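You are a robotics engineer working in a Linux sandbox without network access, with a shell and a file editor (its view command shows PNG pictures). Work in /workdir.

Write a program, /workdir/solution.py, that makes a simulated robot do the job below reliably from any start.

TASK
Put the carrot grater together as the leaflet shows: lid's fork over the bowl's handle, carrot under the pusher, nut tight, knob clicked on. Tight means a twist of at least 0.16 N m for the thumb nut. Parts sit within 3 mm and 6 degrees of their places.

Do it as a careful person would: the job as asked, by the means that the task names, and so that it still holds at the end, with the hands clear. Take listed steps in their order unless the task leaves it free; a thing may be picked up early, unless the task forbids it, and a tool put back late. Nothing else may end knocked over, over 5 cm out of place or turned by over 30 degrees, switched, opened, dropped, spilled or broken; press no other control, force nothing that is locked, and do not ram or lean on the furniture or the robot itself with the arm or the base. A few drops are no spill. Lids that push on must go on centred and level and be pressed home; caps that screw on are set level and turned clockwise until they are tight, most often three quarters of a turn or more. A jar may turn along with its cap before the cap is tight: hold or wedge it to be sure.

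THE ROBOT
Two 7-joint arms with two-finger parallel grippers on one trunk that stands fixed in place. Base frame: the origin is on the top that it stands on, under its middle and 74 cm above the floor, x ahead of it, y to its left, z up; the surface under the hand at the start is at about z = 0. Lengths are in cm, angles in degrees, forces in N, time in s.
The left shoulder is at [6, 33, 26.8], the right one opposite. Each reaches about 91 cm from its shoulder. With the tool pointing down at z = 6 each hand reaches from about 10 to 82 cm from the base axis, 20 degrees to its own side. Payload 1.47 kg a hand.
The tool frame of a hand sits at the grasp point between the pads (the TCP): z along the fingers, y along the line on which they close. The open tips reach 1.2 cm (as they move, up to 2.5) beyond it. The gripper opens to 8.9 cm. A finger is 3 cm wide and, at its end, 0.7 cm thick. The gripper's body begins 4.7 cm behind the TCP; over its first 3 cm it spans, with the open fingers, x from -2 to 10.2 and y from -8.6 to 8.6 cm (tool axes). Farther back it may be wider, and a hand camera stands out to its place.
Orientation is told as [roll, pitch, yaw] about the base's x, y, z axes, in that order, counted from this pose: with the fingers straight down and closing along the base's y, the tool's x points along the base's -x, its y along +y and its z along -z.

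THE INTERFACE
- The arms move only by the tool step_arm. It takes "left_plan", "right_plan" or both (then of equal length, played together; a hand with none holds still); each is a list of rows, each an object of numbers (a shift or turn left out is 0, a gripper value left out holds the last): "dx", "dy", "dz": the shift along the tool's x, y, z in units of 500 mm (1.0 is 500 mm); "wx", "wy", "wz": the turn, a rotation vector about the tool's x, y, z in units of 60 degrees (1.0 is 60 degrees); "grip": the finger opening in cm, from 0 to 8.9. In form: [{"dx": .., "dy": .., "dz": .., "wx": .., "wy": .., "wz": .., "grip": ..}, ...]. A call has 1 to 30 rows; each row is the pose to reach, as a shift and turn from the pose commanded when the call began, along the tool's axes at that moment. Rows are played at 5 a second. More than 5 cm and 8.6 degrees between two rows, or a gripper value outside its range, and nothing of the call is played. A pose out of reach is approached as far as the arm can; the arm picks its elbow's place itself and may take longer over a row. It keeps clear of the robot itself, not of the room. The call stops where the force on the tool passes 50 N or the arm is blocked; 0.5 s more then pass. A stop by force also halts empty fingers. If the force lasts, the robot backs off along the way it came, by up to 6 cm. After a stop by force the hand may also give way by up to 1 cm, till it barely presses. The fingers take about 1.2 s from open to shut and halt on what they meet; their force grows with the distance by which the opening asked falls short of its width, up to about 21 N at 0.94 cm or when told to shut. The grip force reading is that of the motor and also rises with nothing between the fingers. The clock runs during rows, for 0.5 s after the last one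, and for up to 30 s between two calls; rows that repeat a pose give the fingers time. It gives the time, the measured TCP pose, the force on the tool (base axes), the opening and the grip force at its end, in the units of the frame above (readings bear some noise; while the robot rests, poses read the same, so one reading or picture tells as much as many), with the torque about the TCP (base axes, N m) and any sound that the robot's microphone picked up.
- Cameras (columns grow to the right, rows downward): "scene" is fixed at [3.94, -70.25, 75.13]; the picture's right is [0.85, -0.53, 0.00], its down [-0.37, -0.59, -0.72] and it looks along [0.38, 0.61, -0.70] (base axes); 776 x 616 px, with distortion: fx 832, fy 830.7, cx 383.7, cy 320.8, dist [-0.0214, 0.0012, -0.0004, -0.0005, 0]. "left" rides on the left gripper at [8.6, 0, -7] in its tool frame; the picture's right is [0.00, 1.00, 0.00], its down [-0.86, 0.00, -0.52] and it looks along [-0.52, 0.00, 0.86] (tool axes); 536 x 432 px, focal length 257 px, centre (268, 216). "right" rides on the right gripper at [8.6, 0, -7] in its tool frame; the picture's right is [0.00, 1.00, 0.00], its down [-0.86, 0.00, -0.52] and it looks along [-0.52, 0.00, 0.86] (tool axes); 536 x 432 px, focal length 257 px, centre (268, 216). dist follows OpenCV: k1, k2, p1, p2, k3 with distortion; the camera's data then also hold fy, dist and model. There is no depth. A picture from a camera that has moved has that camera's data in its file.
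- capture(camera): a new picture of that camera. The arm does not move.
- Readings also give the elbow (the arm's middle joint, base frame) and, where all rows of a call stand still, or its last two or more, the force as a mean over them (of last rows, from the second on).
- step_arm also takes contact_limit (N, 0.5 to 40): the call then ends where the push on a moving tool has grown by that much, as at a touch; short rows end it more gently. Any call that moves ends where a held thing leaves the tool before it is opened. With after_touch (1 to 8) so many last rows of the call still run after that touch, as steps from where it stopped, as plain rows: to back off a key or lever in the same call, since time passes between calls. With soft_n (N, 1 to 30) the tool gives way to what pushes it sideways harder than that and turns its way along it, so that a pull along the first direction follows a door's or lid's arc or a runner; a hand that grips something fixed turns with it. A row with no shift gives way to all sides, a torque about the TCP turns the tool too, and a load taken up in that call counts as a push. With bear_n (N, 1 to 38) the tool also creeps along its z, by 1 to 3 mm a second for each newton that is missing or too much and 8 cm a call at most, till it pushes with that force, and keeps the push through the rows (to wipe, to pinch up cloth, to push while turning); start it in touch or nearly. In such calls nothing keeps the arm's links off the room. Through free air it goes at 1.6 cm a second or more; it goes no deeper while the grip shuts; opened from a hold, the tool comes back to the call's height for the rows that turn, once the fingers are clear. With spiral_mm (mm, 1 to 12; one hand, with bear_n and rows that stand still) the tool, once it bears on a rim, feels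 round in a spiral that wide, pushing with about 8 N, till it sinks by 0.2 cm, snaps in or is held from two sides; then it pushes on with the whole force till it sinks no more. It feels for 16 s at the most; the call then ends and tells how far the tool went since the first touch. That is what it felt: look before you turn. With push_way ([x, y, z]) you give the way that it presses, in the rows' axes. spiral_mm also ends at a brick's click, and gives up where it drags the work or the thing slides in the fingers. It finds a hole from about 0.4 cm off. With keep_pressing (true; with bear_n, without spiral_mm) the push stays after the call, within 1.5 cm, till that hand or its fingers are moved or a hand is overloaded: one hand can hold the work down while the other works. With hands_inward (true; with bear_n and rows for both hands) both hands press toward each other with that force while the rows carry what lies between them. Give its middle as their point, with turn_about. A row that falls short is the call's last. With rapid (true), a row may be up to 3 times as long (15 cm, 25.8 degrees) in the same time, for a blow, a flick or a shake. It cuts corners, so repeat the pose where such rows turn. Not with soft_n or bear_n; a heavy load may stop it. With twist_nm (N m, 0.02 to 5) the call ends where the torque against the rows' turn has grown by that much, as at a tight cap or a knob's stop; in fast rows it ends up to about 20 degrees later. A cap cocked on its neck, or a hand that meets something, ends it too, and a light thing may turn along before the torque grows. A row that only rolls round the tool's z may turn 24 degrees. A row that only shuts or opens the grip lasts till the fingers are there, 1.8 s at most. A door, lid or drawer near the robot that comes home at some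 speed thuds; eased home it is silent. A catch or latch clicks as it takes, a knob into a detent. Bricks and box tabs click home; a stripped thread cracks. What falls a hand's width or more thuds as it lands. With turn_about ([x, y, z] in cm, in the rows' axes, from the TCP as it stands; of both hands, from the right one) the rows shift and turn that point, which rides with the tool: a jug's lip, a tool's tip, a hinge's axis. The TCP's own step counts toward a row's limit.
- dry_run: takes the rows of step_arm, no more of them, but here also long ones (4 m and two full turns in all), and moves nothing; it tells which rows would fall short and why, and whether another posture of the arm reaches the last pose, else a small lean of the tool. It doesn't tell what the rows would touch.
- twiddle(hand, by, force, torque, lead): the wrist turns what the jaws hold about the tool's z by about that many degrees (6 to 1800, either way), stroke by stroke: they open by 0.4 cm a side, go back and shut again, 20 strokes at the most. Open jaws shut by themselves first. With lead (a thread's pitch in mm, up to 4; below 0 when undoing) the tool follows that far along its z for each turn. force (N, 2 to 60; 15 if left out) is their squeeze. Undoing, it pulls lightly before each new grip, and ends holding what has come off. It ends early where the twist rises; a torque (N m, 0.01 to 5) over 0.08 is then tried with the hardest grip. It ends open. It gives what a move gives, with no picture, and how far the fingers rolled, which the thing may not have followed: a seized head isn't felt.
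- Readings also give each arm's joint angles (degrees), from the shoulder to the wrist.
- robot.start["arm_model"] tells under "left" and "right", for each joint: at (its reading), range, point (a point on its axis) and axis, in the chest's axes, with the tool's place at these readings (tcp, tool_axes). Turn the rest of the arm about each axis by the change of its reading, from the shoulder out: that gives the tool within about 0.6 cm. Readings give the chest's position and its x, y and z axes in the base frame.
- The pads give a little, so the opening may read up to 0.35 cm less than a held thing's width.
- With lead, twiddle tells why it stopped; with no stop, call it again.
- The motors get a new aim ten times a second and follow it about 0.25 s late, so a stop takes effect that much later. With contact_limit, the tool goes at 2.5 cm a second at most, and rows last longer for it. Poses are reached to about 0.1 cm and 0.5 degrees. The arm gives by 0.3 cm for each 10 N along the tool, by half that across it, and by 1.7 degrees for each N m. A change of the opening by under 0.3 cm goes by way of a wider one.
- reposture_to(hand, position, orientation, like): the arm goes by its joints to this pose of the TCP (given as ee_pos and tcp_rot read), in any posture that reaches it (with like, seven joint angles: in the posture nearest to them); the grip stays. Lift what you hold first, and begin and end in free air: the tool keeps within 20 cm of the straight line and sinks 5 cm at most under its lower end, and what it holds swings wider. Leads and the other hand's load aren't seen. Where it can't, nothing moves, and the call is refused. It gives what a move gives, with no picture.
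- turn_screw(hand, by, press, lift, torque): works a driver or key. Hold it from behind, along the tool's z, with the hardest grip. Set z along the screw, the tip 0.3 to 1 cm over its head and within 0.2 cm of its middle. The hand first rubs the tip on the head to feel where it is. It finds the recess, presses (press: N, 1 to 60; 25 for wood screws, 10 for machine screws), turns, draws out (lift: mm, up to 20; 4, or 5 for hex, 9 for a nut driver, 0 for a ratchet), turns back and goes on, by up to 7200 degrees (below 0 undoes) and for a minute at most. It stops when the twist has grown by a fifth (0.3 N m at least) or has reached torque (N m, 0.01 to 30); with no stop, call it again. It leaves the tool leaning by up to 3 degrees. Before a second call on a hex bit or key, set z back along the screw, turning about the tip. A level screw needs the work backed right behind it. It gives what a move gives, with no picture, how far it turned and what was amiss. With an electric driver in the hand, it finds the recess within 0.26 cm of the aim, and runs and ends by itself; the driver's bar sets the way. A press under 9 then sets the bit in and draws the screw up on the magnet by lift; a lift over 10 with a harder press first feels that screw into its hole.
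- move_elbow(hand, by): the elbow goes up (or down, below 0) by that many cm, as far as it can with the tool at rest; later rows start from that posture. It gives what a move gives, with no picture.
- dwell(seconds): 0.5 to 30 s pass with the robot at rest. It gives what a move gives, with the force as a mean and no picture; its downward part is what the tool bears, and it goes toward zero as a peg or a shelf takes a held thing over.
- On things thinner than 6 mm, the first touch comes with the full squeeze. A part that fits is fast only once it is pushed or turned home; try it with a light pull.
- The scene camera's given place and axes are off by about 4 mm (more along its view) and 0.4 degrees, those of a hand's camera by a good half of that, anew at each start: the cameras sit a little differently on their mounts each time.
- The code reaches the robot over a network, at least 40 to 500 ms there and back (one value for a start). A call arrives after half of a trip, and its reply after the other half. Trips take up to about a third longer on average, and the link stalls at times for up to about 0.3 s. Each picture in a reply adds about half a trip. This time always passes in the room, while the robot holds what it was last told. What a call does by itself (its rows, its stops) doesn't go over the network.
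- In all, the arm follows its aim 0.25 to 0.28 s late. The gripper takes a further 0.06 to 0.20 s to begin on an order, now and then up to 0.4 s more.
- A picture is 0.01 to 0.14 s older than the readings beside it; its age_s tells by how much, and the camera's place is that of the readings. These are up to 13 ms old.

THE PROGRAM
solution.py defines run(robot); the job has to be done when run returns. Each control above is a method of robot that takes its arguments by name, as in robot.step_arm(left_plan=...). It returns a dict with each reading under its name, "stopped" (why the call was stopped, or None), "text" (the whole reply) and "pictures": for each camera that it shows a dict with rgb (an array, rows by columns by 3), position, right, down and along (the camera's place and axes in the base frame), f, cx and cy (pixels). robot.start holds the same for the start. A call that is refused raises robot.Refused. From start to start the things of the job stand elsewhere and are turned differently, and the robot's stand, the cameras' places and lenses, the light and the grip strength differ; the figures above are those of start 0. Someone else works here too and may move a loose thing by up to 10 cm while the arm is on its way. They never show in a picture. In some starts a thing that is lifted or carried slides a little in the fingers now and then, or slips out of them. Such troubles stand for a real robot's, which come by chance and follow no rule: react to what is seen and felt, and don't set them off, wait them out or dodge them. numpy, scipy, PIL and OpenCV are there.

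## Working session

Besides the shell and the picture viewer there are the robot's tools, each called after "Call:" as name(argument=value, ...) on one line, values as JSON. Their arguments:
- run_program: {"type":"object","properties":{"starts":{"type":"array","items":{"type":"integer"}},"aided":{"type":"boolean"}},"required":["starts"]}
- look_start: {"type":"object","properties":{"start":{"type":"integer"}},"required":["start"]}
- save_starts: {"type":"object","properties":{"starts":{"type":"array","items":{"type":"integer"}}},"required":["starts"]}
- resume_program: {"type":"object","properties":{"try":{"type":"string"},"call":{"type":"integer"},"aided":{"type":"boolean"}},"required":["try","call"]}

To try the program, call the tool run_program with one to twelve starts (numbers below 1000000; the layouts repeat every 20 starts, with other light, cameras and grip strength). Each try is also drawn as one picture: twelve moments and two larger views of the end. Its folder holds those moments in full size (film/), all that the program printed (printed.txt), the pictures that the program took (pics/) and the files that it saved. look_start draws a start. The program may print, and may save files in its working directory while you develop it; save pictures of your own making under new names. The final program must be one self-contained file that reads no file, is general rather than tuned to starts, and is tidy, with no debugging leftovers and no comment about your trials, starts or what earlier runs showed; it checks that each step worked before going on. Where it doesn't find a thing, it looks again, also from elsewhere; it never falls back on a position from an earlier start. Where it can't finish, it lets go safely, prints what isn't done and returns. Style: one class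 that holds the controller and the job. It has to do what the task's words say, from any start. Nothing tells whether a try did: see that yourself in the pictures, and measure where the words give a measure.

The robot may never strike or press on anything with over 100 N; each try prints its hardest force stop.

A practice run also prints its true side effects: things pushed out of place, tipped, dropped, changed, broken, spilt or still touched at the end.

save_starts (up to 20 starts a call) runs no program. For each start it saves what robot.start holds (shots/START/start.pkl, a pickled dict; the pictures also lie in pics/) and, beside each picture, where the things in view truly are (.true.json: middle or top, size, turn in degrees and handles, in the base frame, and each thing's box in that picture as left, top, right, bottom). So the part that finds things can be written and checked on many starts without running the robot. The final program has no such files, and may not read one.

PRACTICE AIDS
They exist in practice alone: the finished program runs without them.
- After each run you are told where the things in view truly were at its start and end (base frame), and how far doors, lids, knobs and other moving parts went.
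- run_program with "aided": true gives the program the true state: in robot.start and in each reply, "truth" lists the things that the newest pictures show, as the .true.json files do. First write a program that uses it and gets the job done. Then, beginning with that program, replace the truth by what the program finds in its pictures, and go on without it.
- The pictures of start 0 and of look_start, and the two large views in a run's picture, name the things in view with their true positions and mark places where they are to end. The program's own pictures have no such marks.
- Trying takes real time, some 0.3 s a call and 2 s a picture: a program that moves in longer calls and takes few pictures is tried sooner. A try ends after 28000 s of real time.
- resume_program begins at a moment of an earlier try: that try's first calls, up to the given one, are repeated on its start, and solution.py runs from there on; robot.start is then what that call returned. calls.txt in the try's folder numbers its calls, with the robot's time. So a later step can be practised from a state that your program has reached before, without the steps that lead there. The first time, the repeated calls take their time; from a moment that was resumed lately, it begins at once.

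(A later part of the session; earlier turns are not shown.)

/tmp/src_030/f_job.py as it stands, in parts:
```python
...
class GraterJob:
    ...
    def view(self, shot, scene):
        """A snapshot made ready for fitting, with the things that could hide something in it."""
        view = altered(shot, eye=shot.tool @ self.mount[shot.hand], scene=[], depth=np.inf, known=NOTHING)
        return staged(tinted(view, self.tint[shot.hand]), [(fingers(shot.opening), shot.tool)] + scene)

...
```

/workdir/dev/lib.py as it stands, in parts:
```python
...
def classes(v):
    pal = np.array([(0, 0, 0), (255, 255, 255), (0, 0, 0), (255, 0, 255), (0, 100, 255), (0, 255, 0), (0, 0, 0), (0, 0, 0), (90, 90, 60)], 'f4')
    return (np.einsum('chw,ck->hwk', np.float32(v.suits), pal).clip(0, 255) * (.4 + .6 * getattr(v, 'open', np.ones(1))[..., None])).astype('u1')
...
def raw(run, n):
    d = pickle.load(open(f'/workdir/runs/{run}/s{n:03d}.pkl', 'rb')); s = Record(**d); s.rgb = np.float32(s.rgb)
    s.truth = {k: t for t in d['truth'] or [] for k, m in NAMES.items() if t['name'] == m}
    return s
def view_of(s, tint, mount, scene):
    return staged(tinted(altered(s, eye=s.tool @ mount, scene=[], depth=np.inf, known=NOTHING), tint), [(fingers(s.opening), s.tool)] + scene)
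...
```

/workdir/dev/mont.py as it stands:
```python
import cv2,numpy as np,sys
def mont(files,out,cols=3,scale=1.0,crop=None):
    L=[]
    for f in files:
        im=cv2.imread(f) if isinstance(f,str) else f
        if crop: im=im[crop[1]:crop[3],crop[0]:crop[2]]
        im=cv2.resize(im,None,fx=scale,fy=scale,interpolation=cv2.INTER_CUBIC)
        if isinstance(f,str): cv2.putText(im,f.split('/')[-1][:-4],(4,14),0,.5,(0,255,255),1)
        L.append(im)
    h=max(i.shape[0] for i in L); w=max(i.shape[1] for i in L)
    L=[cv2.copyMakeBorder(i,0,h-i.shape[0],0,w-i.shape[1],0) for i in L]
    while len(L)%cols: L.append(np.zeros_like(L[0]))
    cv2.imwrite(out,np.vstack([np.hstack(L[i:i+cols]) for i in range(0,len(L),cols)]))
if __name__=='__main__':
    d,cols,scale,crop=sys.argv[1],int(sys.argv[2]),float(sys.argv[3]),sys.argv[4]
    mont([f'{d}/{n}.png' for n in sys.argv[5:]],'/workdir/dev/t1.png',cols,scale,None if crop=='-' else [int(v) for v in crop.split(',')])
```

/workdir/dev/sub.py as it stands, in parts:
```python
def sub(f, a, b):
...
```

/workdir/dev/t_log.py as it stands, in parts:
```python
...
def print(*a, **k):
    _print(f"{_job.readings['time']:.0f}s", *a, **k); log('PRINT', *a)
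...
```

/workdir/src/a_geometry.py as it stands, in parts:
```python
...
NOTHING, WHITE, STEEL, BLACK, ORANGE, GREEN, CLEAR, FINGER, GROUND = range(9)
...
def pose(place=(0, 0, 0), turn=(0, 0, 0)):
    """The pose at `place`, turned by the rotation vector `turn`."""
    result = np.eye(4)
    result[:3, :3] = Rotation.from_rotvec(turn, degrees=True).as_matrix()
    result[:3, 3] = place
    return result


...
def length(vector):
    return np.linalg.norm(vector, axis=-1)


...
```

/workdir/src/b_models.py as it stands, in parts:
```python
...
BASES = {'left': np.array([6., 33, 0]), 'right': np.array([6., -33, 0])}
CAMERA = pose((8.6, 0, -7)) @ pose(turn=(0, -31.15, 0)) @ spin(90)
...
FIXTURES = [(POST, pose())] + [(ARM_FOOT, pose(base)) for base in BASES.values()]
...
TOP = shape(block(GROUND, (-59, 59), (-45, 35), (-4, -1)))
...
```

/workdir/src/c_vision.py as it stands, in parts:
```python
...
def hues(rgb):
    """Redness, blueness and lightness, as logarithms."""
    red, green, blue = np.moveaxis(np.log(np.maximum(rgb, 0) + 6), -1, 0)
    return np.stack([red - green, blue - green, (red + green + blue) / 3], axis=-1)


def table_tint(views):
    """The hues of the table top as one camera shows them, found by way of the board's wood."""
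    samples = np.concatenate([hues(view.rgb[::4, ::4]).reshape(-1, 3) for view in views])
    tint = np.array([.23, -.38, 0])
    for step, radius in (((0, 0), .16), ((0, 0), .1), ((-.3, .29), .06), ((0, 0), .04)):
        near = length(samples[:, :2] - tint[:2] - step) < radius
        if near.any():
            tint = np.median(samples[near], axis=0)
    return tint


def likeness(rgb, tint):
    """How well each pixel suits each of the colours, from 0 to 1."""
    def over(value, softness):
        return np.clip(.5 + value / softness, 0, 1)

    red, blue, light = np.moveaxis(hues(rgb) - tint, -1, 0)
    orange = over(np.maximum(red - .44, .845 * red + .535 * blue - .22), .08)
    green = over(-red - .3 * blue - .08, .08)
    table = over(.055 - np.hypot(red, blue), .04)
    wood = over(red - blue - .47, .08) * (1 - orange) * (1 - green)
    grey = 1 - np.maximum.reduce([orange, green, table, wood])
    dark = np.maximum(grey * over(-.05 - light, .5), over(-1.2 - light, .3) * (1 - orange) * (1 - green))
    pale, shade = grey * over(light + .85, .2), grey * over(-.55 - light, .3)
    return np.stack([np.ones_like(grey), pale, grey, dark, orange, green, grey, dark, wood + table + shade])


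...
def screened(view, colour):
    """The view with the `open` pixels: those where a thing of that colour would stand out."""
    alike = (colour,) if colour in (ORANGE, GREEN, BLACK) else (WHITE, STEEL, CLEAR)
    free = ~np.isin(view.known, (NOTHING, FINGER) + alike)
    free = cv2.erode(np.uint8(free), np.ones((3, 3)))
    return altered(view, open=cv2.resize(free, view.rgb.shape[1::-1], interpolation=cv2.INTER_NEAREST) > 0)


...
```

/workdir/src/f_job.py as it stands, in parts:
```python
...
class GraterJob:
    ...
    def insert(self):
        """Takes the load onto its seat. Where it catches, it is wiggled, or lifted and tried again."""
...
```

Call:
run_program(starts=[80,81,82,83,85,86,87,89,91,93,95,98], aided=true)

```text
start 80: the program ran to its end; ended at 972 s after 301 calls; force stops 0; side effects: none; picture: runs/038_start80/film.png
truly, at the start (base frame, cm): drive spindle middle [52.2, 33.5, 8.7], turned 103.0 degrees; grating disc middle [41.7, -26.9, 1.8], turned -39.0 degrees; grater lid middle [25.4, 27.6, 3.7], turned 84.0 degrees; carrot piece middle [17.2, -26.6, 1.3], turned 88.0 degrees; food pusher middle [24.1, 3.8, 3.2], turned -155.0 degrees; crank arm middle [22.9, -9.0, 2.3], turned 55.0 degrees; thumb nut middle [50.5, -2.7, 1.7], turned 158.0 degrees; crank knob middle [25.2, -30.8, 1.5], turned 59.0 degrees; leaflet middle [64.2, 3.0, 13.3], turned -90.0 degrees; grater bowl middle [39.2, 1.6, 4.3], turned -90.0 degrees; grater board middle [37.2, 3.0, 1.9], turned -90.0 degrees
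truly, at the end (base frame, cm): drive spindle middle [39.2, 3.1, 9.5], turned 43.0 degrees; grating disc middle [39.2, 3.0, 6.6], turned 133.0 degrees; grater lid middle [39.3, 2.3, 9.1], turned -90.0 degrees; food pusher middle [39.3, 7.7, 12.0], turned -120.0 degrees; crank arm middle [26.4, -5.8, 2.0], turned -83.0 degrees; thumb nut middle [50.5, -2.7, 1.7], turned 158.0 degrees; crank knob middle [25.2, -30.8, 1.5], turned 59.0 degrees
220s TEST DROP disc from [ 41.26 -21.61   8.6 ] y49.0 l0.3
233s Trouble: the disc slipped out of the fingers.
636s TEST DROP crank from [30.36 -4.89 15.87] y-24.2 l0.3
648s Trouble: the crank slipped out of the fingers.
661s Trouble: no grasp takes the crank to its place.
707s Trouble: no grasp takes the crank to its place.
752s Trouble: no grasp takes the crank to its place.
797s Trouble: no grasp takes the crank to its place.
842s Trouble: no grasp takes the crank to its place.
886s Trouble: no grasp takes the crank to its place.
931s Trouble: no grasp takes the crank to its place.
972s Not done: put the crank in, put the nut in, tighten the nut, put the knob in, point the crank along the handle.
touches {'spindle': 1, 'disc': 1, 'lid': 1, 'carrot': 1} real 2724

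start 81: the program ran to its end; ended at 1334 s after 493 calls; force stops 0; side effects: none; picture: runs/038_start81/film.png
truly, at the start (base frame, cm): drive spindle middle [51.2, 11.0, 8.7], turned 2.0 degrees; grating disc middle [36.5, -30.0, 1.5], turned 78.0 degrees; grater lid middle [38.5, 33.3, 3.7], turned -26.0 degrees; carrot piece middle [23.0, -5.3, 2.9], turned 38.0 degrees; food pusher middle [55.4, 35.5, 2.2], turned -99.0 degrees; crank arm middle [23.3, -13.1, 2.3], turned -100.0 degrees; thumb nut middle [17.2, -22.7, 0.7], turned -166.0 degrees; crank knob middle [28.3, -6.0, 2.5], turned -113.0 degrees; grater bowl middle [39.2, 1.6, 4.3], turned -90.0 degrees; leaflet middle [64.9, 1.8, 13.3], turned -90.0 degrees; grater board middle [37.2, 3.0, 1.9], turned -90.0 degrees
truly, at the end (base frame, cm): drive spindle middle [39.2, 3.0, 9.5], turned -95.0 degrees; grating disc middle [39.2, 3.0, 6.6], turned 178.0 degrees; grater lid middle [39.2, 2.3, 9.1], turned -90.0 degrees; food pusher middle [39.2, 7.6, 12.1], turned -159.0 degrees; crank arm middle [39.2, 0.2, 15.9], turned -90.0 degrees; thumb nut middle [39.2, 3.0, 16.7], turned 75.0 degrees; crank knob middle [39.2, -2.8, 17.2], turned -135.0 degrees
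229s Trouble: the disc is not where it was.
285s TEST DROP disc from [ 35.49 -32.7    7.79] y-170.7 l0.3
300s Trouble: the disc slipped out of the fingers.
660s TEST DROP crank from [22.3  -1.1   7.66] y-96.0 l0.2
674s Trouble: the crank slipped out of the fingers.
836s TEST DROP nut from [28.79 -9.61 14.63] y110.9 l0.3
850s Trouble: the nut slipped out of the fingers.
873s Trouble: no grasp takes the nut to its place.
1333s The grater is put together.
touches {'spindle': 1, 'disc': 1, 'lid': 1, 'pusher': 1, 'crank': 1, 'nut': 1, 'knob': 1} real 2689

start 82: the program ran to its end; ended at 1232 s after 481 calls; force stops 0; side effects: none; picture: runs/038_start82/film.png
truly, at the start (base frame, cm): drive spindle middle [57.3, 16.3, 7.7], turned 97.0 degrees; grating disc middle [35.1, -36.3, 1.8], turned -56.0 degrees; grater lid middle [25.7, 13.1, 3.7], turned -63.0 degrees; carrot piece middle [16.2, -32.2, 1.9], turned 121.0 degrees; food pusher middle [48.5, 18.9, 3.2], turned -99.0 degrees; crank arm middle [25.1, -13.5, 2.3], turned -134.0 degrees; thumb nut middle [18.3, -18.4, 0.7], turned 43.0 degrees; crank knob middle [21.9, -40.8, 2.5], turned -85.0 degrees; grater bowl middle [39.2, -13.4, 4.3], turned -90.0 degrees; leaflet middle [64.2, -12.0, 13.3], turned -90.0 degrees; grater board middle [37.2, -12.0, 1.9], turned -90.0 degrees
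truly, at the end (base frame, cm): drive spindle middle [39.2, -12.1, 9.5], turned -7.0 degrees; grating disc middle [39.2, -12.1, 6.6], turned -93.0 degrees; grater lid middle [39.2, -12.8, 9.1], turned -91.0 degrees; food pusher middle [39.2, -7.5, 12.1], turned -178.0 degrees; crank arm middle [39.2, -14.8, 15.9], turned -91.0 degrees; thumb nut middle [39.2, -12.1, 16.7], turned 69.0 degrees; crank knob middle [39.1, -17.9, 17.2], turned -103.0 degrees
326s TEST DROP lid from [33.49 -5.05 18.7 ] y-89.9 l0.2
337s Trouble: the lid slipped out of the fingers.
576s TEST DROP pusher from [48.42 18.78  9.65] y-6.9 l1.4
591s Trouble: the pusher slipped out of the fingers.
1120s TEST DROP knob from [ 25.1  -40.35  13.91] y10.9 l1.0
1135s Trouble: the knob slipped out of the fingers.
1232s The grater is put together.
touches {'spindle': 1, 'disc': 1, 'lid': 2, 'pusher': 1, 'crank': 1, 'nut': 1, 'knob': 1} real 2370

start 83: the program ran to its end; ended at 1384 s after 555 calls; force stops 0; side effects: none; picture: runs/038_start83/film.png
truly, at the start (base frame, cm): drive spindle middle [51.4, 31.1, 7.7], turned -13.0 degrees; grating disc middle [44.2, -30.2, 1.8], turned -18.0 degrees; grater lid middle [29.2, 21.6, 3.7], turned -107.0 degrees; carrot piece middle [17.4, -30.2, 1.3], turned 100.0 degrees; food pusher middle [55.6, 24.6, 2.2], turned -179.0 degrees; crank arm middle [15.4, -11.9, 1.3], turned -23.0 degrees; thumb nut middle [33.8, -17.8, 1.7], turned 154.0 degrees; crank knob middle [24.4, -35.3, 1.5], turned -168.0 degrees; leaflet middle [64.2, -2.0, 13.3], turned -90.0 degrees; grater bowl middle [39.2, -3.4, 4.3], turned -90.0 degrees; grater board middle [37.2, -2.0, 1.9], turned -90.0 degrees
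truly, at the end (base frame, cm): drive spindle middle [39.2, -2.0, 9.5], turned -96.0 degrees; grating disc middle [39.2, -2.0, 6.6], turned 175.0 degrees; grater lid middle [39.2, -2.7, 9.1], turned -90.0 degrees; food pusher middle [39.1, 2.6, 12.1], turned 123.0 degrees; crank arm middle [39.2, -4.8, 15.9], turned -91.0 degrees; thumb nut middle [39.2, -2.0, 16.7], turned 118.0 degrees; crank knob middle [39.1, -7.8, 17.2], turned -29.0 degrees
170s TEST DROP spindle from [45.84  7.2   8.94] y64.0 l0.8
182s Trouble: the spindle slipped out of the fingers.
312s TEST DROP disc from [34.   -6.66 18.75] y119.8 l0.2
322s Trouble: the disc slipped out of the fingers.
364s Trouble: the disc slipped out of the fingers.
924s TEST DROP nut from [32.58 -7.95 18.58] y43.7 l0.3
934s Trouble: the nut slipped out of the fingers.
949s Trouble: no grasp takes the nut to its place.
1384s The grater is put together.
touches {'spindle': 1, 'disc': 7, 'lid': 1, 'carrot': 1, 'pusher': 1, 'crank': 1, 'nut': 3, 'knob': 1} real 2702

start 85: the program ran to its end; ended at 895 s after 295 calls; force stops 0; side effects: none; picture: runs/038_start85/film.png
truly, at the start (base frame, cm): drive spindle middle [44.3, 13.6, 8.7], turned 88.0 degrees; grating disc middle [49.6, -47.9, 1.8], turned 85.0 degrees; grater lid middle [26.6, 3.6, 3.7], turned -19.0 degrees; carrot piece middle [28.6, -52.3, 1.9], turned 65.0 degrees; food pusher middle [46.9, -3.8, 3.2], turned -153.0 degrees; crank arm middle [14.4, -25.1, 1.3], turned -46.0 degrees; thumb nut middle [27.4, -20.6, 1.7], turned -11.0 degrees; crank knob middle [18.3, -41.6, 1.5], turned 110.0 degrees; grater bowl middle [39.2, -18.4, 4.3], turned -90.0 degrees; leaflet middle [64.2, -17.0, 13.3], turned -90.0 degrees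; grater board middle [37.2, -17.0, 1.9], turned -90.0 degrees
truly, at the end (base frame, cm): drive spindle middle [39.1, -16.8, 9.5], turned 18.0 degrees; grating disc middle [39.1, -16.9, 6.6], turned -163.0 degrees; grater lid middle [39.1, -17.5, 9.1], turned -90.0 degrees; carrot piece middle [39.1, -12.1, 8.0], turned 148.0 degrees; food pusher middle [39.2, -12.1, 12.1], turned -114.0 degrees; crank arm middle [24.1, -16.7, 2.0], turned -34.0 degrees; thumb nut middle [27.4, -20.6, 1.7], turned -11.0 degrees; crank knob middle [18.3, -41.6, 1.5], turned 110.0 degrees
165s TEST DROP spindle from [42.38 -9.6   9.13] y43.2 l0.3
537s TEST DROP crank from [ 30.32 -20.61  18.16] y-71.8 l0.1
547s Trouble: the crank slipped out of the fingers.
565s Trouble: no grasp takes the crank to its place.
613s Trouble: no grasp takes the crank to its place.
662s Trouble: no grasp takes the crank to its place.
709s Trouble: no grasp takes the crank to its place.
758s Trouble: no grasp takes the crank to its place.
806s Trouble: no grasp takes the crank to its place.
855s Trouble: no grasp takes the crank to its place.
895s Not done: put the crank in, put the nut in, tighten the nut, put the knob in, point the crank along the handle.
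touches {'spindle': 6, 'disc': 2, 'lid': 1, 'pusher': 1} real 2911

start 86: the program ran to its end; ended at 1376 s after 541 calls; force stops 0; side effects: none; picture: runs/038_start86/film.png
truly, at the start (base frame, cm): drive spindle middle [52.1, 22.5, 8.7], turned -18.0 degrees; grating disc middle [44.7, -29.5, 1.8], turned -70.0 degrees; grater lid middle [26.8, 15.7, 3.7], turned 22.0 degrees; carrot piece middle [24.4, -35.1, 2.9], turned -162.0 degrees; food pusher middle [47.1, 8.6, 3.2], turned -38.0 degrees; crank arm middle [11.7, -21.9, 1.3], turned -149.0 degrees; thumb nut middle [32.1, -24.2, 1.7], turned 71.0 degrees; crank knob middle [19.5, -7.3, 1.1], turned 80.0 degrees; grater bowl middle [39.2, -8.4, 4.3], turned -90.0 degrees; grater board middle [37.2, -7.0, 1.9], turned -90.0 degrees; leaflet middle [64.2, -7.0, 13.3], turned -90.0 degrees
truly, at the end (base frame, cm): drive spindle middle [39.2, -7.0, 9.5], turned -97.0 degrees; grating disc middle [39.2, -7.0, 6.6], turned -3.0 degrees; grater lid middle [39.2, -7.7, 9.1], turned -90.0 degrees; food pusher middle [39.1, -2.4, 12.1], turned -69.0 degrees; crank arm middle [39.1, -9.8, 15.9], turned -91.0 degrees; thumb nut middle [39.2, -7.0, 16.7], turned -107.0 degrees; crank knob middle [39.1, -12.8, 17.2], turned -103.0 degrees
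240s Trouble: the disc slipped out of the fingers.
465s TEST DROP carrot from [ 28.49 -30.88   7.65] y45.2 l0.7
479s Trouble: the carrot slipped out of the fingers.
621s TEST DROP pusher from [46.97  8.75 11.59] y5.7 l0.9
633s Trouble: the pusher slipped out of the fingers.
888s TEST DROP nut from [ 32.25 -23.41   7.02] y29.3 l0.2
902s Trouble: the nut slipped out of the fingers.
1376s The grater is put together.
touches {'spindle': 1, 'lid': 1, 'pusher': 2, 'crank': 1, 'nut': 1, 'knob': 2} real 2489

start 87: the program ran to its end; ended at 658 s after 207 calls; force stops 0; side effects: none; picture: runs/038_start87/film.png
truly, at the start (base frame, cm): drive spindle middle [51.6, 26.8, 1.3], turned -126.0 degrees; grating disc middle [30.3, -49.1, 1.6], turned 85.0 degrees; grater lid middle [31.2, 11.8, 3.7], turned -82.0 degrees; carrot piece middle [18.2, -37.7, 1.3], turned -85.0 degrees; food pusher middle [46.3, -4.5, 3.2], turned 90.0 degrees; crank arm middle [17.2, -28.9, 1.3], turned -82.0 degrees; thumb nut middle [23.9, -23.5, 1.7], turned 24.0 degrees; crank knob middle [19.5, -45.1, 1.5], turned -49.0 degrees; grater bowl middle [39.2, -18.4, 4.3], turned -90.0 degrees; grater board middle [37.2, -17.0, 1.9], turned -90.0 degrees; leaflet middle [64.6, -18.2, 13.3], turned -89.0 degrees
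truly, at the end (base frame, cm): drive spindle middle [41.5, -18.4, 9.5], turned -67.0 degrees; grating disc middle [30.3, -49.1, 1.6], turned 85.0 degrees; grater lid middle [31.2, 11.8, 3.7], turned -82.0 degrees; carrot piece middle [18.2, -37.7, 1.3], turned -85.0 degrees; food pusher middle [46.3, -4.5, 3.2], turned 90.0 degrees; crank arm middle [17.2, -28.9, 1.3], turned -82.0 degrees; thumb nut middle [23.9, -23.5, 1.7], turned 24.0 degrees; crank knob middle [19.5, -45.1, 1.5], turned -49.0 degrees; grater bowl middle [39.2, -18.4, 4.3], turned -90.0 degrees; grater board middle [37.2, -17.0, 1.9], turned -90.0 degrees
187s TEST DROP spindle from [52.51 19.22 22.25] y96.7 l97.5
202s Trouble: the spindle slipped out of the fingers.
244s Trouble: the spindle is not where it was.
437s Trouble: the spindle does not sit in its place.
533s Trouble: the spindle is not where it was.
657s Trouble: no grasp takes the spindle to its place.
 line 1708, in g
    try: r = f(*a, **k)
             ~^^^^^^^^^
  File "solution.py", line 1211, in locate
    result = find(PARTS[name], views, fallen, hints)
  File "solution.py", line 740, in find
    for guess in guesses(kind, views, candidates(kind, views, fallen))[:8] + guesses(kind, views, hints)[:4]:
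                                                                             ~~~~~~~^^^^^^^^^^^^^^^^^^^^
  File "solution.py", line 664, in guesses
    found.append((scores.max(), places[scores.argmax()]))
                  ^^^^^^^^^^
AttributeError: 'float' object has no attribute 'max'

touches {'spindle': 10} real 1191

start 89: the program ran to its end; ended at 910 s after 275 calls; force stops 0; side effects: none; picture: runs/038_start89/film.png
truly, at the start (base frame, cm): drive spindle middle [54.1, 14.7, 7.7], turned 73.0 degrees; grating disc middle [43.7, -36.7, 1.8], turned 3.0 degrees; grater lid middle [27.0, 8.5, 3.7], turned -59.0 degrees; carrot piece middle [16.2, -43.2, 1.9], turned -19.0 degrees; food pusher middle [23.0, -18.0, 3.2], turned -33.0 degrees; crank arm middle [41.4, -52.7, 1.3], turned 150.0 degrees; thumb nut middle [18.7, -27.6, 0.7], turned 155.0 degrees; crank knob middle [19.0, -35.5, 1.5], turned 137.0 degrees; grater bowl middle [39.2, -18.4, 4.3], turned -90.0 degrees; grater board middle [37.2, -17.0, 1.9], turned -90.0 degrees; leaflet middle [64.8, -18.0, 13.3], turned -90.0 degrees
truly, at the end (base frame, cm): drive spindle middle [39.2, -16.8, 9.5], turned 28.0 degrees; grating disc middle [39.2, -16.9, 6.6], turned 28.0 degrees; grater lid middle [39.2, -17.6, 9.1], turned -91.0 degrees; food pusher middle [39.3, -12.2, 12.0], turned -5.0 degrees; crank arm middle [37.5, -44.1, 2.0], turned -146.0 degrees; thumb nut middle [18.7, -27.6, 0.7], turned 155.0 degrees; crank knob middle [19.0, -35.5, 1.5], turned 137.0 degrees
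392s TEST DROP carrot from [ 28.18 -42.5   19.95] y36.3 l0.1
406s Trouble: the carrot slipped out of the fingers.
568s TEST DROP crank from [ 38.37 -44.11   7.61] y177.8 l0.1
582s Trouble: the crank slipped out of the fingers.
600s Trouble: no grasp takes the crank to its place.
648s Trouble: no grasp takes the crank to its place.
693s Trouble: no grasp takes the crank to its place.
738s Trouble: no grasp takes the crank to its place.
783s Trouble: no grasp takes the crank to its place.
828s Trouble: no grasp takes the crank to its place.
873s Trouble: no grasp takes the crank to its place.
910s Not done: put the crank in, put the nut in, tighten the nut, put the knob in, point the crank along the handle.
touches {'spindle': 3, 'disc': 1, 'lid': 1} real 2869

start 91: the program ran to its end; ended at 396 s after 116 calls; force stops 0; side effects: gr spindle on the floor; picture: runs/038_start91/film.png
truly, at the start (base frame, cm): drive spindle middle [49.3, 41.2, 1.3], turned 40.0 degrees; grating disc middle [45.8, -34.1, 1.6], turned -82.0 degrees; grater lid middle [35.5, 23.7, 3.7], turned -174.0 degrees; carrot piece middle [21.7, -13.5, 2.9], turned -160.0 degrees; food pusher middle [50.9, 22.9, 3.2], turned 81.0 degrees; crank arm middle [22.4, 0.3, 2.3], turned -45.0 degrees; thumb nut middle [13.7, -10.9, 0.7], turned -164.0 degrees; crank knob middle [22.9, -29.0, 2.5], turned 57.0 degrees; grater bowl middle [39.2, -3.4, 4.3], turned -90.0 degrees; leaflet middle [64.9, -0.3, 13.3], turned -89.0 degrees; grater board middle [37.2, -2.0, 1.9], turned -90.0 degrees
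truly, at the end (base frame, cm): grating disc middle [45.8, -34.1, 1.6], turned -82.0 degrees; grater lid middle [35.5, 23.7, 3.7], turned -174.0 degrees; carrot piece middle [21.7, -13.5, 2.9], turned -160.0 degrees; food pusher middle [50.9, 22.9, 3.2], turned 81.0 degrees; crank arm middle [22.4, 0.3, 2.3], turned -45.0 degrees; thumb nut middle [13.7, -10.9, 0.7], turned -164.0 degrees; crank knob middle [22.9, -29.0, 2.5], turned 57.0 degrees; grater bowl middle [39.2, -3.4, 4.3], turned -90.0 degrees; grater board middle [37.2, -2.0, 1.9], turned -90.0 degrees
161s Trouble: the spindle slipped out of the fingers.
235s TEST DROP spindle from [50.94 33.35 21.42] y94.4 l93.7
248s Trouble: the spindle slipped out of the fingers.
396s Trouble: no grasp takes the spindle to its place.
 line 1708, in g
    try: r = f(*a, **k)
             ~^^^^^^^^^
  File "solution.py", line 1211, in locate
    result = find(PARTS[name], views, fallen, hints)
  File "solution.py", line 740, in find
    for guess in guesses(kind, views, candidates(kind, views, fallen))[:8] + guesses(kind, views, hints)[:4]:
                                                                             ~~~~~~~^^^^^^^^^^^^^^^^^^^^
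  File "solution.py", line 664, in guesses
    found.append((scores.max(), places[scores.argmax()]))
                  ^^^^^^^^^^
AttributeError: 'float' object has no attribute 'max'

touches {} real 883

start 93: the program ran to its end; ended at 251 s after 112 calls; force stops 0; side effects: none; picture: runs/038_start93/film.png
truly, at the start (base frame, cm): drive spindle middle [50.7, 4.6, 8.7], turned -140.0 degrees; grating disc middle [43.2, -41.2, 1.8], turned -29.0 degrees; grater lid middle [24.0, 5.8, 3.7], turned -12.0 degrees; carrot piece middle [30.6, -52.1, 1.3], turned -2.0 degrees; food pusher middle [58.1, 9.6, 2.2], turned -176.0 degrees; crank arm middle [23.4, -32.4, 2.3], turned -49.0 degrees; thumb nut middle [26.4, -8.1, 1.7], turned -156.0 degrees; crank knob middle [24.5, -46.9, 2.5], turned -64.0 degrees; grater bowl middle [39.2, -18.4, 4.3], turned -90.0 degrees; grater board middle [37.2, -17.0, 1.9], turned -90.0 degrees; leaflet middle [65.0, -19.6, 13.3], turned -90.0 degrees
truly, at the end (base frame, cm): drive spindle middle [50.7, 4.6, 8.7], turned -140.0 degrees; grating disc middle [43.2, -41.2, 1.8], turned -29.0 degrees; grater lid middle [24.0, 5.8, 3.7], turned -12.0 degrees; carrot piece middle [30.6, -52.1, 1.3], turned -2.0 degrees; food pusher middle [58.1, 9.6, 2.2], turned -176.0 degrees; crank arm middle [23.4, -32.4, 2.3], turned -49.0 degrees; thumb nut middle [26.4, -8.1, 1.7], turned -156.0 degrees; crank knob middle [24.5, -46.9, 2.5], turned -64.0 degrees
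91s Trouble: the bowl was not found.
161s Trouble: the bowl was not found.
247s Trouble: the bowl was not found.
251s Not done: find the parts, put the spindle in, put the disc in, put the lid in, put the carrot in, put the pusher in, put the crank in, put the nut in, tighten the nut, put the knob in, point the crank along the handle.
touches {} real 439

start 95: the program ran to its end; ended at 1091 s after 358 calls; force stops 0; side effects: none; picture: runs/038_start95/film.png
truly, at the start (base frame, cm): drive spindle middle [52.2, 27.5, 8.7], turned 177.0 degrees; grating disc middle [43.8, -28.1, 1.8], turned -3.0 degrees; grater lid middle [35.5, 21.0, 3.7], turned -99.0 degrees; carrot piece middle [22.7, -4.5, 2.9], turned -166.0 degrees; food pusher middle [49.5, 17.6, 3.2], turned -175.0 degrees; crank arm middle [22.9, -27.7, 2.3], turned -80.0 degrees; thumb nut middle [27.8, 3.7, 1.7], turned 92.0 degrees; crank knob middle [19.7, -18.1, 1.5], turned -171.0 degrees; leaflet middle [65.0, -3.4, 13.3], turned -90.0 degrees; grater bowl middle [39.2, -3.4, 4.3], turned -90.0 degrees; grater board middle [37.2, -2.0, 1.9], turned -90.0 degrees
truly, at the end (base frame, cm): drive spindle middle [39.2, -2.0, 9.5], turned 122.0 degrees; grating disc middle [39.2, -2.0, 6.6], turned 121.0 degrees; grater lid middle [39.3, -2.7, 9.1], turned -90.0 degrees; food pusher middle [39.3, 2.5, 12.1], turned 127.0 degrees; crank arm middle [22.4, -19.8, 2.0], turned -77.0 degrees; thumb nut middle [27.8, 3.7, 1.7], turned 92.0 degrees; crank knob middle [19.5, -18.2, 1.5], turned -170.0 degrees
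229s TEST DROP disc from [34.02 -6.69 18.72] y120.7 l0.1
238s Trouble: the disc slipped out of the fingers.
466s TEST DROP carrot from [23.92 -4.29 13.2 ] y8.9 l0.6
477s Trouble: the carrot slipped out of the fingers.
719s TEST DROP crank from [ 28.32 -18.47  11.52] y-68.1 l0.7
731s Trouble: the crank slipped out of the fingers.
744s Trouble: no grasp takes the crank to its place.
840s Trouble: the crank is not where it was.
857s Trouble: no grasp takes the crank to its place.
905s Trouble: no grasp takes the crank to its place.
953s Trouble: no grasp takes the crank to its place.
1002s Trouble: no grasp takes the crank to its place.
1050s Trouble: no grasp takes the crank to its place.
1091s Not done: put the crank in, put the nut in, tighten the nut, put the knob in, point the crank along the handle.
touches {'spindle': 1, 'disc': 3, 'lid': 2, 'carrot': 1} real 2989

start 98: the program ran to its end; ended at 1337 s after 510 calls; force stops 0; side effects: none; picture: runs/038_start98/film.png
truly, at the start (base frame, cm): drive spindle middle [47.9, 15.2, 8.7], turned -135.0 degrees; grating disc middle [31.1, -31.1, 1.4], turned -85.0 degrees; grater lid middle [35.0, 22.1, 3.7], turned -89.0 degrees; carrot piece middle [51.2, 1.7, 2.9], turned 118.0 degrees; food pusher middle [48.2, 38.0, 1.7], turned -4.0 degrees; crank arm middle [14.8, -7.0, 1.3], turned 149.0 degrees; thumb nut middle [12.0, -19.1, 0.7], turned 63.0 degrees; crank knob middle [19.6, 1.9, 1.5], turned 93.0 degrees; grater bowl middle [39.2, 1.6, 4.3], turned -90.0 degrees; grater board middle [37.2, 3.0, 1.9], turned -90.0 degrees; leaflet middle [64.2, 3.0, 13.3], turned -90.0 degrees
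truly, at the end (base frame, cm): drive spindle middle [39.2, 2.9, 9.5], turned 174.0 degrees; grating disc middle [39.2, 3.0, 6.6], turned 173.0 degrees; grater lid middle [39.2, 2.3, 9.1], turned -90.0 degrees; food pusher middle [39.2, 7.6, 12.1], turned 160.0 degrees; crank arm middle [39.2, 0.2, 15.9], turned -90.0 degrees; thumb nut middle [39.2, 2.9, 16.7], turned 116.0 degrees; crank knob middle [39.2, -2.9, 17.2], turned 115.0 degrees
383s TEST DROP carrot from [43.49  5.11 16.05] y-46.6 l0.4
394s Trouble: the carrot slipped out of the fingers.
486s TEST DROP pusher from [38.73 32.28  6.69] y76.9 l75.9
499s Trouble: the pusher slipped out of the fingers.
712s TEST DROP nut from [ 13.   -17.72   5.94] y25.7 l0.1
725s Trouble: the nut slipped out of the fingers.
786s Trouble: the nut is not where it was.
1337s The grater is put together.
touches {'spindle': 1, 'disc': 2, 'lid': 1, 'crank': 1, 'nut': 1, 'knob': 1} real 3095
```

```bash
cd /workdir; export OMP_NUM_THREADS=1 OPENBLAS_NUM_THREADS=1; head -40 runs/038_start93/log.txt | cut -c1-200; cat > /tmp/r4.py <<'E'
import sys; sys.path.insert(0,'/workdir/dev')
from lib import *
S=[raw('038_start93',n) for n in (1,2,3,4)]
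t=table_tint(S); print(t)
V=[view_of(s,t,CAMERA,[(TOP,pose((40,0,2),(0,0,-90)))]+FIXTURES) for s in S]
im=np.vstack([np.hstack([v.rgb[...,::-1].astype('u1') for v in V]),np.hstack([classes(screened(v,STEEL)) for v in V])])
cv2.imwrite('/tmp/a.png',im)
E
python3 /tmp/r4.py
```

```text
   0.0 > survey 
  21.8  #1 right [38.48 -6.21 26.54] h20 t-31
  24.4  #2 right [23.27 -6.92 26.05] h30 t-10
  28.3  #3 right [ 41.27 -35.07  26.56] h0 t-31
  31.6  #4 right [ 29.87 -45.46  24.7 ] h-20 t-0
  31.6  locate bowl <4> = False 
  31.6  > search bowl
  41.8   #5 right [38.57 -6.2  26.45] h20 t-31
  41.8   locate bowl <1> False = False 
  44.5   #6 right [23.15 -7.04 25.99] h30 t-10
  44.5   locate bowl <1> False = False 
  50.3   #7 right [ 41.25 -34.97  26.68] h-0 t-31
  50.3   locate bowl <1> False = False 
  53.7   #8 right [ 29.89 -45.53  24.66] h-20 t-0
  53.7   locate bowl <1> False = False 
  59.6   #9 right [40.13 -8.31 26.56] h60 t-31
  59.6   locate bowl <1> False = False 
  62.8   #10 right [20.06 -4.37 26.15] h70 t-10
  62.8   locate bowl <1> False = False 
  68.3   #11 right [ 42.26 -37.23  26.56] h40 t-31
  68.3   locate bowl <1> False = False 
  73.0   #12 right [ 29.89 -38.34  24.64] h20 t-0
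  73.0   locate bowl <1> False = False 
  77.6   #13 right [38.7  -3.68 26.59] h-20 t-31
  77.6   locate bowl <1> False = False 
  81.8   #14 right [ 23.95 -10.96  26.  ] h-10 t-10
  81.8   locate bowl <1> False = False 
  86.8   #15 right [ 41.96 -32.58  26.6 ] h-40 t-31
  86.8   locate bowl <1> False = False 
  90.6   #16 right [ 25.18 -51.11  24.67] h-60 t-0
  90.6   locate bowl <1> False = False 
  90.6  search  = False 
  90.6 PRINT Trouble: the bowl was not found.
  90.6 > survey 
 100.7  #17 right [38.56 -6.5  26.48] h20 t-31
 103.3  #18 right [23.35 -7.04 26.25] h30 t-10
 107.2  #19 right [ 41.51 -34.97  26.58] h-0 t-31
 110.5  #20 right [ 29.99 -45.58  24.7 ] h-20 t-0
 110.5  locate bowl <4> = False 
 110.5  > search bowl
[0.    0.    3.714]
```

View /tmp/a.png

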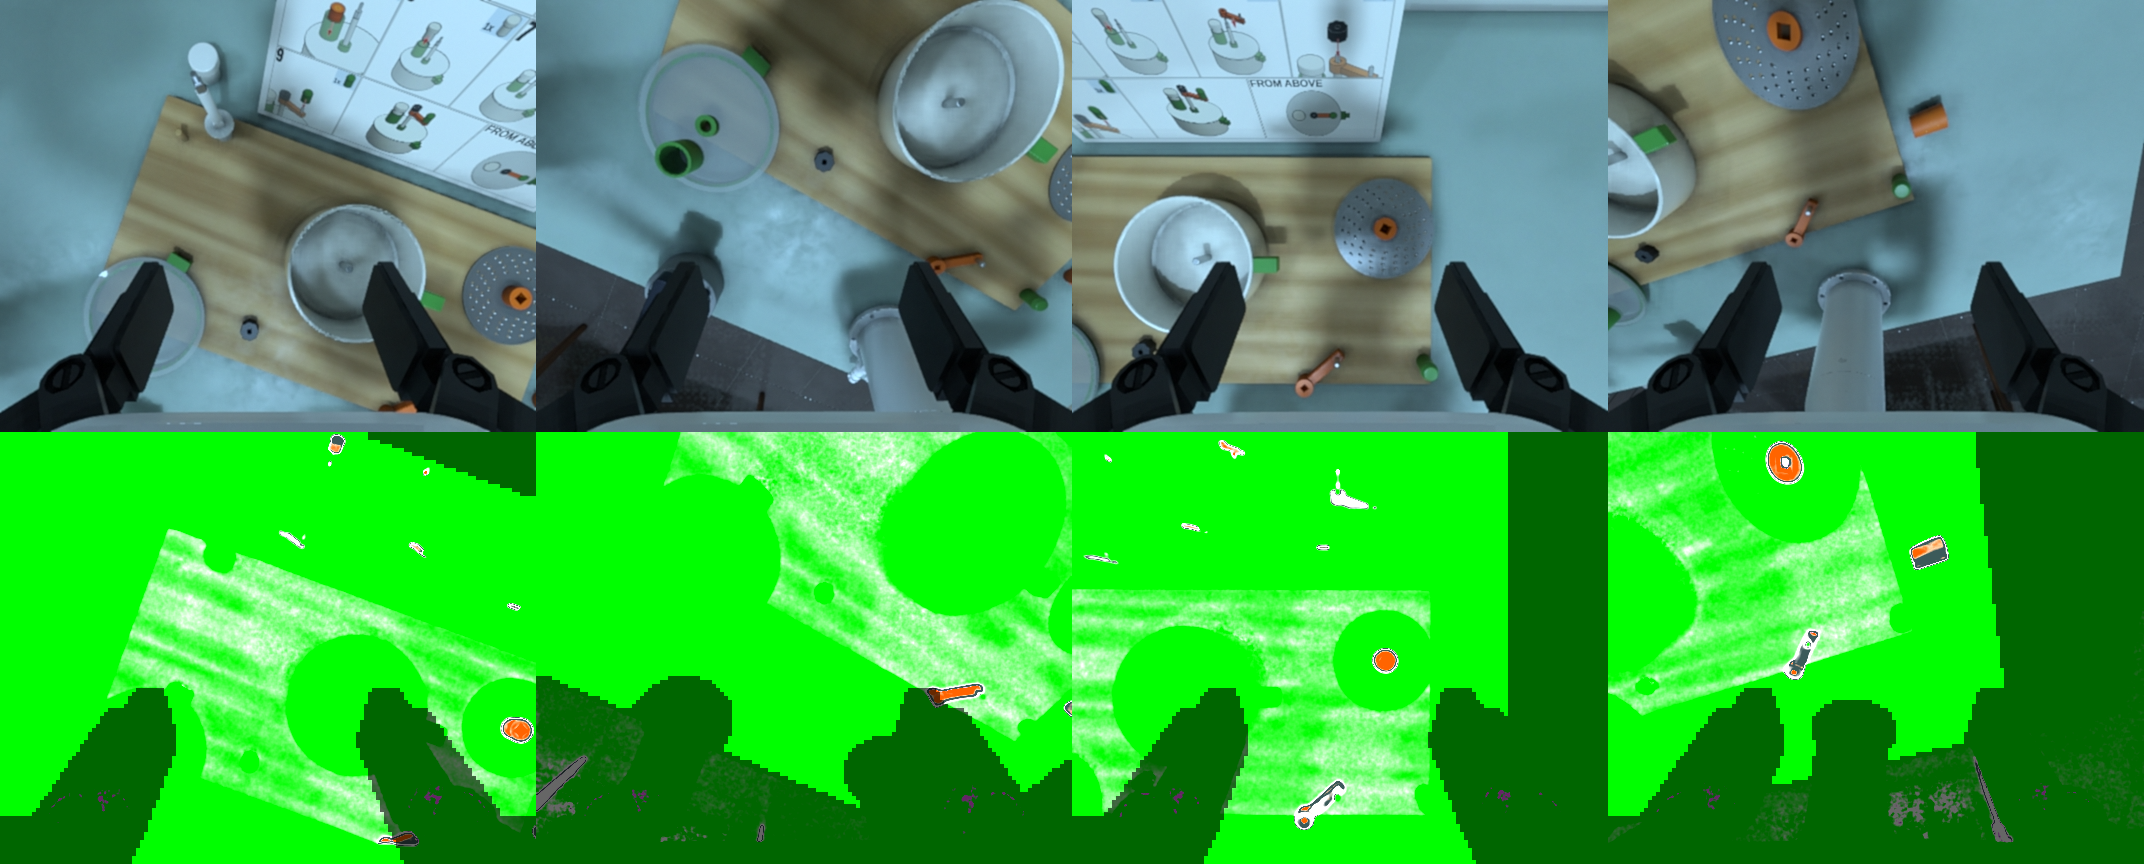

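```bash
cd /workdir; export OMP_NUM_THREADS=1 OPENBLAS_NUM_THREADS=1; cat > /tmp/r5.py <<'E'
import sys,os; sys.path.insert(0,'/workdir/dev')
from lib import *
np.set_printoptions(precision=2,suppress=True,sign=' ',floatmode='fixed')
def tt2(views):
    samples = np.concatenate([hues(view.rgb[::4, ::4]).reshape(-1, 3) for view in views])
    samples = samples[samples[:, 2] > np.median(samples[:, 2]) - .7]
    counts, reds, blues = np.histogram2d(*samples[:, :2].T, 160, [(-.8, .8)] * 2)
    both = cv2.GaussianBlur(counts, (0, 0), 1.5) * np.roll(cv2.GaussianBlur(counts, (0, 0), 4), (-30, 29), (0, 1))
    red, blue = np.unravel_index(both.argmax(), both.shape)
    tint=np.median(samples[length(samples[:, :2] - (reds[red], blues[blue])) < .04], axis=0)
    w=tint[:2]+(.3,-.29)
    for _ in range(3): w=np.median(samples[length(samples[:,:2]-w)<.1,:2],axis=0)
    o=both.copy(); o[max(red-12,0):red+12,max(blue-12,0):blue+12]=0
    return tint,w-tint[:2],o.max()/both.max()
R=[]
for d in sorted(glob.glob('/workdir/runs/03[3-8]_start*')):
    run=os.path.basename(d)
    if not os.path.exists(d+'/s012.pkl'): continue
    S=[raw(run,n) for n in range(1,13)]
    for h in BASES:
        own=[s for s in S if s.hand==h][:4]
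        if len(own)<4: continue
        a=table_tint(own); b,w,amb=tt2(own); R.append(np.r_[b,w,amb])
        if length(a-b)>.02: print(run,h,a,b,w,amb)
R=np.array(R); print(len(R)); print(R.mean(0),R.std(0),R.min(0),R.max(0),sep='\n')
E
python3 /tmp/r5.py
```

```text
036_start41 right [-0.08 -0.12  4.82] [-0.08 -0.12  4.78] [ 0.31 -0.28] 0.029649537402934908
038_start93 right [ 0.00  0.00  3.71] [-0.34  0.09  4.97] [ 0.32 -0.29] 0.04751753769642229
102
[-0.07 -0.08  4.98  0.30 -0.29  0.02]
[ 0.05  0.04  0.11  0.01  0.01  0.01]
[-0.34 -0.18  4.65  0.29 -0.30  0.01]
[ 0.09  0.09  5.31  0.32 -0.27  0.06]
```

```bash
cd /workdir; export OMP_NUM_THREADS=1 OPENBLAS_NUM_THREADS=1; cat > /tmp/ed.py <<'E'
import sys; sys.path.insert(0,'/workdir/dev')
from sub import sub
sub('c', ('def table_tint(views):', 'def likeness(rgb, tint):'), '''def table_tint(views):
    """The hues of the table top as one camera shows them: common ones, at a set distance from the board's wood."""
    samples = np.concatenate([hues(view.rgb[::4, ::4]).reshape(-1, 3) for view in views])
    samples = samples[samples[:, 2] > np.median(samples[:, 2]) - .7]
    counts, reds, blues = np.histogram2d(*samples[:, :2].T, 200, [(-1, 1)] * 2)
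    both = cv2.GaussianBlur(counts, (0, 0), 1.5) * np.roll(cv2.GaussianBlur(counts, (0, 0), 4), (-30, 29), (0, 1))
    red, blue = np.unravel_index(both.argmax(), both.shape)
    return np.median(samples[length(samples[:, :2] - (reds[red], blues[blue])) < .04], axis=0)


''')
E
cat dev/sub.py; python3 /tmp/ed.py; sed -n 1,25p src/c_vision.py; ls shots | head -50 | tr '\n' ' '; du -sh shots runs; df -h /workdir | tail -1
```

```text
def sub(f, a, b):
    f = '/workdir/src/' + dict(a='a_geometry', b='b_models', c='c_vision', d='d_planning', e='e_grasps', f='f_job')[f] + '.py'
    s = open(f).read()
    if isinstance(a, tuple):
        assert s.count(a[0]) == 1, (f, a[0], s.count(a[0])); i = s.index(a[0]); j = s.index(a[1], i) if a[1] else len(s); s = s[:i] + b + s[j:]
    else:
        assert s.count(a) == 1, (f, a, s.count(a)); s = s.replace(a, b)
    open(f, 'w').write(s)

# ---------------------------------------------------------------- colours

def hues(rgb):
    """Redness, blueness and lightness, as logarithms."""
    red, green, blue = np.moveaxis(np.log(np.maximum(rgb, 0) + 6), -1, 0)
    return np.stack([red - green, blue - green, (red + green + blue) / 3], axis=-1)


def table_tint(views):
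    """The hues of the table top as one camera shows them: common ones, at a set distance from the board's wood."""
    samples = np.concatenate([hues(view.rgb[::4, ::4]).reshape(-1, 3) for view in views])
    samples = samples[samples[:, 2] > np.median(samples[:, 2]) - .7]
    counts, reds, blues = np.histogram2d(*samples[:, :2].T, 200, [(-1, 1)] * 2)
    both = cv2.GaussianBlur(counts, (0, 0), 1.5) * np.roll(cv2.GaussianBlur(counts, (0, 0), 4), (-30, 29), (0, 1))
    red, blue = np.unravel_index(both.argmax(), both.shape)
    return np.median(samples[length(samples[:, :2] - (reds[red], blues[blue])) < .04], axis=0)


def likeness(rgb, tint):
    """How well each pixel suits each of the colours, from 0 to 1."""
    def over(value, softness):
        return np.clip(.5 + value / softness, 0, 1)

    red, blue, light = np.moveaxis(hues(rgb) - tint, -1, 0)
0 1 10 11 12 13 14 15 16 17 18 19 2 3 4 5 6 7 8 9 78M	shots
5.8G	runs
/dev/vda        252G  7.4G   74G   9% /
```

Call:
save_starts(starts=[1000,1001,1002,1003,1004,1005,1006,1007,1008,1009,1010,1011,1012,1013,1014,1015,1016,1017,1018,1019])

```text
shots/1000: start.pkl, pics/000_scene.true.json, pics/000_right.true.json, pics/000_left.true.json
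shots/1001: start.pkl, pics/000_scene.true.json, pics/000_right.true.json, pics/000_left.true.json
shots/1002: start.pkl, pics/000_scene.true.json, pics/000_right.true.json, pics/000_left.true.json
shots/1003: start.pkl, pics/000_scene.true.json, pics/000_right.true.json, pics/000_left.true.json
shots/1004: start.pkl, pics/000_scene.true.json, pics/000_right.true.json, pics/000_left.true.json
shots/1005: start.pkl, pics/000_scene.true.json, pics/000_right.true.json, pics/000_left.true.json
shots/1006: start.pkl, pics/000_scene.true.json, pics/000_right.true.json, pics/000_left.true.json
shots/1007: start.pkl, pics/000_scene.true.json, pics/000_right.true.json, pics/000_left.true.json
shots/1008: start.pkl, pics/000_scene.true.json, pics/000_right.true.json, pics/000_left.true.json
shots/1009: start.pkl, pics/000_scene.true.json, pics/000_right.true.json, pics/000_left.true.json
shots/1010: start.pkl, pics/000_scene.true.json, pics/000_right.true.json, pics/000_left.true.json
shots/1011: start.pkl, pics/000_scene.true.json, pics/000_right.true.json, pics/000_left.true.json
shots/1012: start.pkl, pics/000_scene.true.json, pics/000_right.true.json, pics/000_left.true.json
shots/1013: start.pkl, pics/000_scene.true.json, pics/000_right.true.json, pics/000_left.true.json
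shots/1014: start.pkl, pics/000_scene.true.json, pics/000_right.true.json, pics/000_left.true.json
shots/1015: start.pkl, pics/000_scene.true.json, pics/000_right.true.json, pics/000_left.true.json
shots/1016: start.pkl, pics/000_scene.true.json, pics/000_right.true.json, pics/000_left.true.json
shots/1017: start.pkl, pics/000_scene.true.json, pics/000_right.true.json, pics/000_left.true.json
shots/1018: start.pkl, pics/000_scene.true.json, pics/000_right.true.json, pics/000_left.true.json
shots/1019: start.pkl, pics/000_scene.true.json, pics/000_right.true.json, pics/000_left.true.json
```

Call:
save_starts(starts=[1020,1021,1022,1023,1024,1025,1026,1027,1028,1029,1030,1031,1032,1033,1034,1035,1036,1037,1038,1039])

```text
shots/1020: start.pkl, pics/000_scene.true.json, pics/000_right.true.json, pics/000_left.true.json
shots/1021: start.pkl, pics/000_scene.true.json, pics/000_right.true.json, pics/000_left.true.json
shots/1022: start.pkl, pics/000_scene.true.json, pics/000_right.true.json, pics/000_left.true.json
shots/1023: start.pkl, pics/000_scene.true.json, pics/000_right.true.json, pics/000_left.true.json
shots/1024: start.pkl, pics/000_scene.true.json, pics/000_right.true.json, pics/000_left.true.json
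shots/1025: start.pkl, pics/000_scene.true.json, pics/000_right.true.json, pics/000_left.true.json
shots/1026: start.pkl, pics/000_scene.true.json, pics/000_right.true.json, pics/000_left.true.json
shots/1027: start.pkl, pics/000_scene.true.json, pics/000_right.true.json, pics/000_left.true.json
shots/1028: start.pkl, pics/000_scene.true.json, pics/000_right.true.json, pics/000_left.true.json
shots/1029: start.pkl, pics/000_scene.true.json, pics/000_right.true.json, pics/000_left.true.json
shots/1030: start.pkl, pics/000_scene.true.json, pics/000_right.true.json, pics/000_left.true.json
shots/1031: start.pkl, pics/000_scene.true.json, pics/000_right.true.json, pics/000_left.true.json
shots/1032: start.pkl, pics/000_scene.true.json, pics/000_right.true.json, pics/000_left.true.json
shots/1033: start.pkl, pics/000_scene.true.json, pics/000_right.true.json, pics/000_left.true.json
shots/1034: start.pkl, pics/000_scene.true.json, pics/000_right.true.json, pics/000_left.true.json
shots/1035: start.pkl, pics/000_scene.true.json, pics/000_right.true.json, pics/000_left.true.json
shots/1036: start.pkl, pics/000_scene.true.json, pics/000_right.true.json, pics/000_left.true.json
shots/1037: start.pkl, pics/000_scene.true.json, pics/000_right.true.json, pics/000_left.true.json
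shots/1038: start.pkl, pics/000_scene.true.json, pics/000_right.true.json, pics/000_left.true.json
shots/1039: start.pkl, pics/000_scene.true.json, pics/000_right.true.json, pics/000_left.true.json
```

Call:
save_starts(starts=[1040,1041,1042,1043,1044,1045,1046,1047,1048,1049,1050,1051,1052,1053,1054,1055,1056,1057,1058,1059])

```text
shots/1040: start.pkl, pics/000_scene.true.json, pics/000_right.true.json, pics/000_left.true.json
shots/1041: start.pkl, pics/000_scene.true.json, pics/000_right.true.json, pics/000_left.true.json
shots/1042: start.pkl, pics/000_scene.true.json, pics/000_right.true.json, pics/000_left.true.json
shots/1043: start.pkl, pics/000_scene.true.json, pics/000_right.true.json, pics/000_left.true.json
shots/1044: start.pkl, pics/000_scene.true.json, pics/000_right.true.json, pics/000_left.true.json
shots/1045: start.pkl, pics/000_scene.true.json, pics/000_right.true.json, pics/000_left.true.json
shots/1046: start.pkl, pics/000_scene.true.json, pics/000_right.true.json, pics/000_left.true.json
shots/1047: start.pkl, pics/000_scene.true.json, pics/000_right.true.json, pics/000_left.true.json
shots/1048: start.pkl, pics/000_scene.true.json, pics/000_right.true.json, pics/000_left.true.json
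shots/1049: start.pkl, pics/000_scene.true.json, pics/000_right.true.json, pics/000_left.true.json
shots/1050: start.pkl, pics/000_scene.true.json, pics/000_right.true.json, pics/000_left.true.json
shots/1051: start.pkl, pics/000_scene.true.json, pics/000_right.true.json, pics/000_left.true.json
shots/1052: start.pkl, pics/000_scene.true.json, pics/000_right.true.json, pics/000_left.true.json
shots/1053: start.pkl, pics/000_scene.true.json, pics/000_right.true.json, pics/000_left.true.json
shots/1054: start.pkl, pics/000_scene.true.json, pics/000_right.true.json, pics/000_left.true.json
shots/1055: start.pkl, pics/000_scene.true.json, pics/000_right.true.json, pics/000_left.true.json
shots/1056: start.pkl, pics/000_scene.true.json, pics/000_right.true.json, pics/000_left.true.json
shots/1057: start.pkl, pics/000_scene.true.json, pics/000_right.true.json, pics/000_left.true.json
shots/1058: start.pkl, pics/000_scene.true.json, pics/000_right.true.json, pics/000_left.true.json
shots/1059: start.pkl, pics/000_scene.true.json, pics/000_right.true.json, pics/000_left.true.json
```

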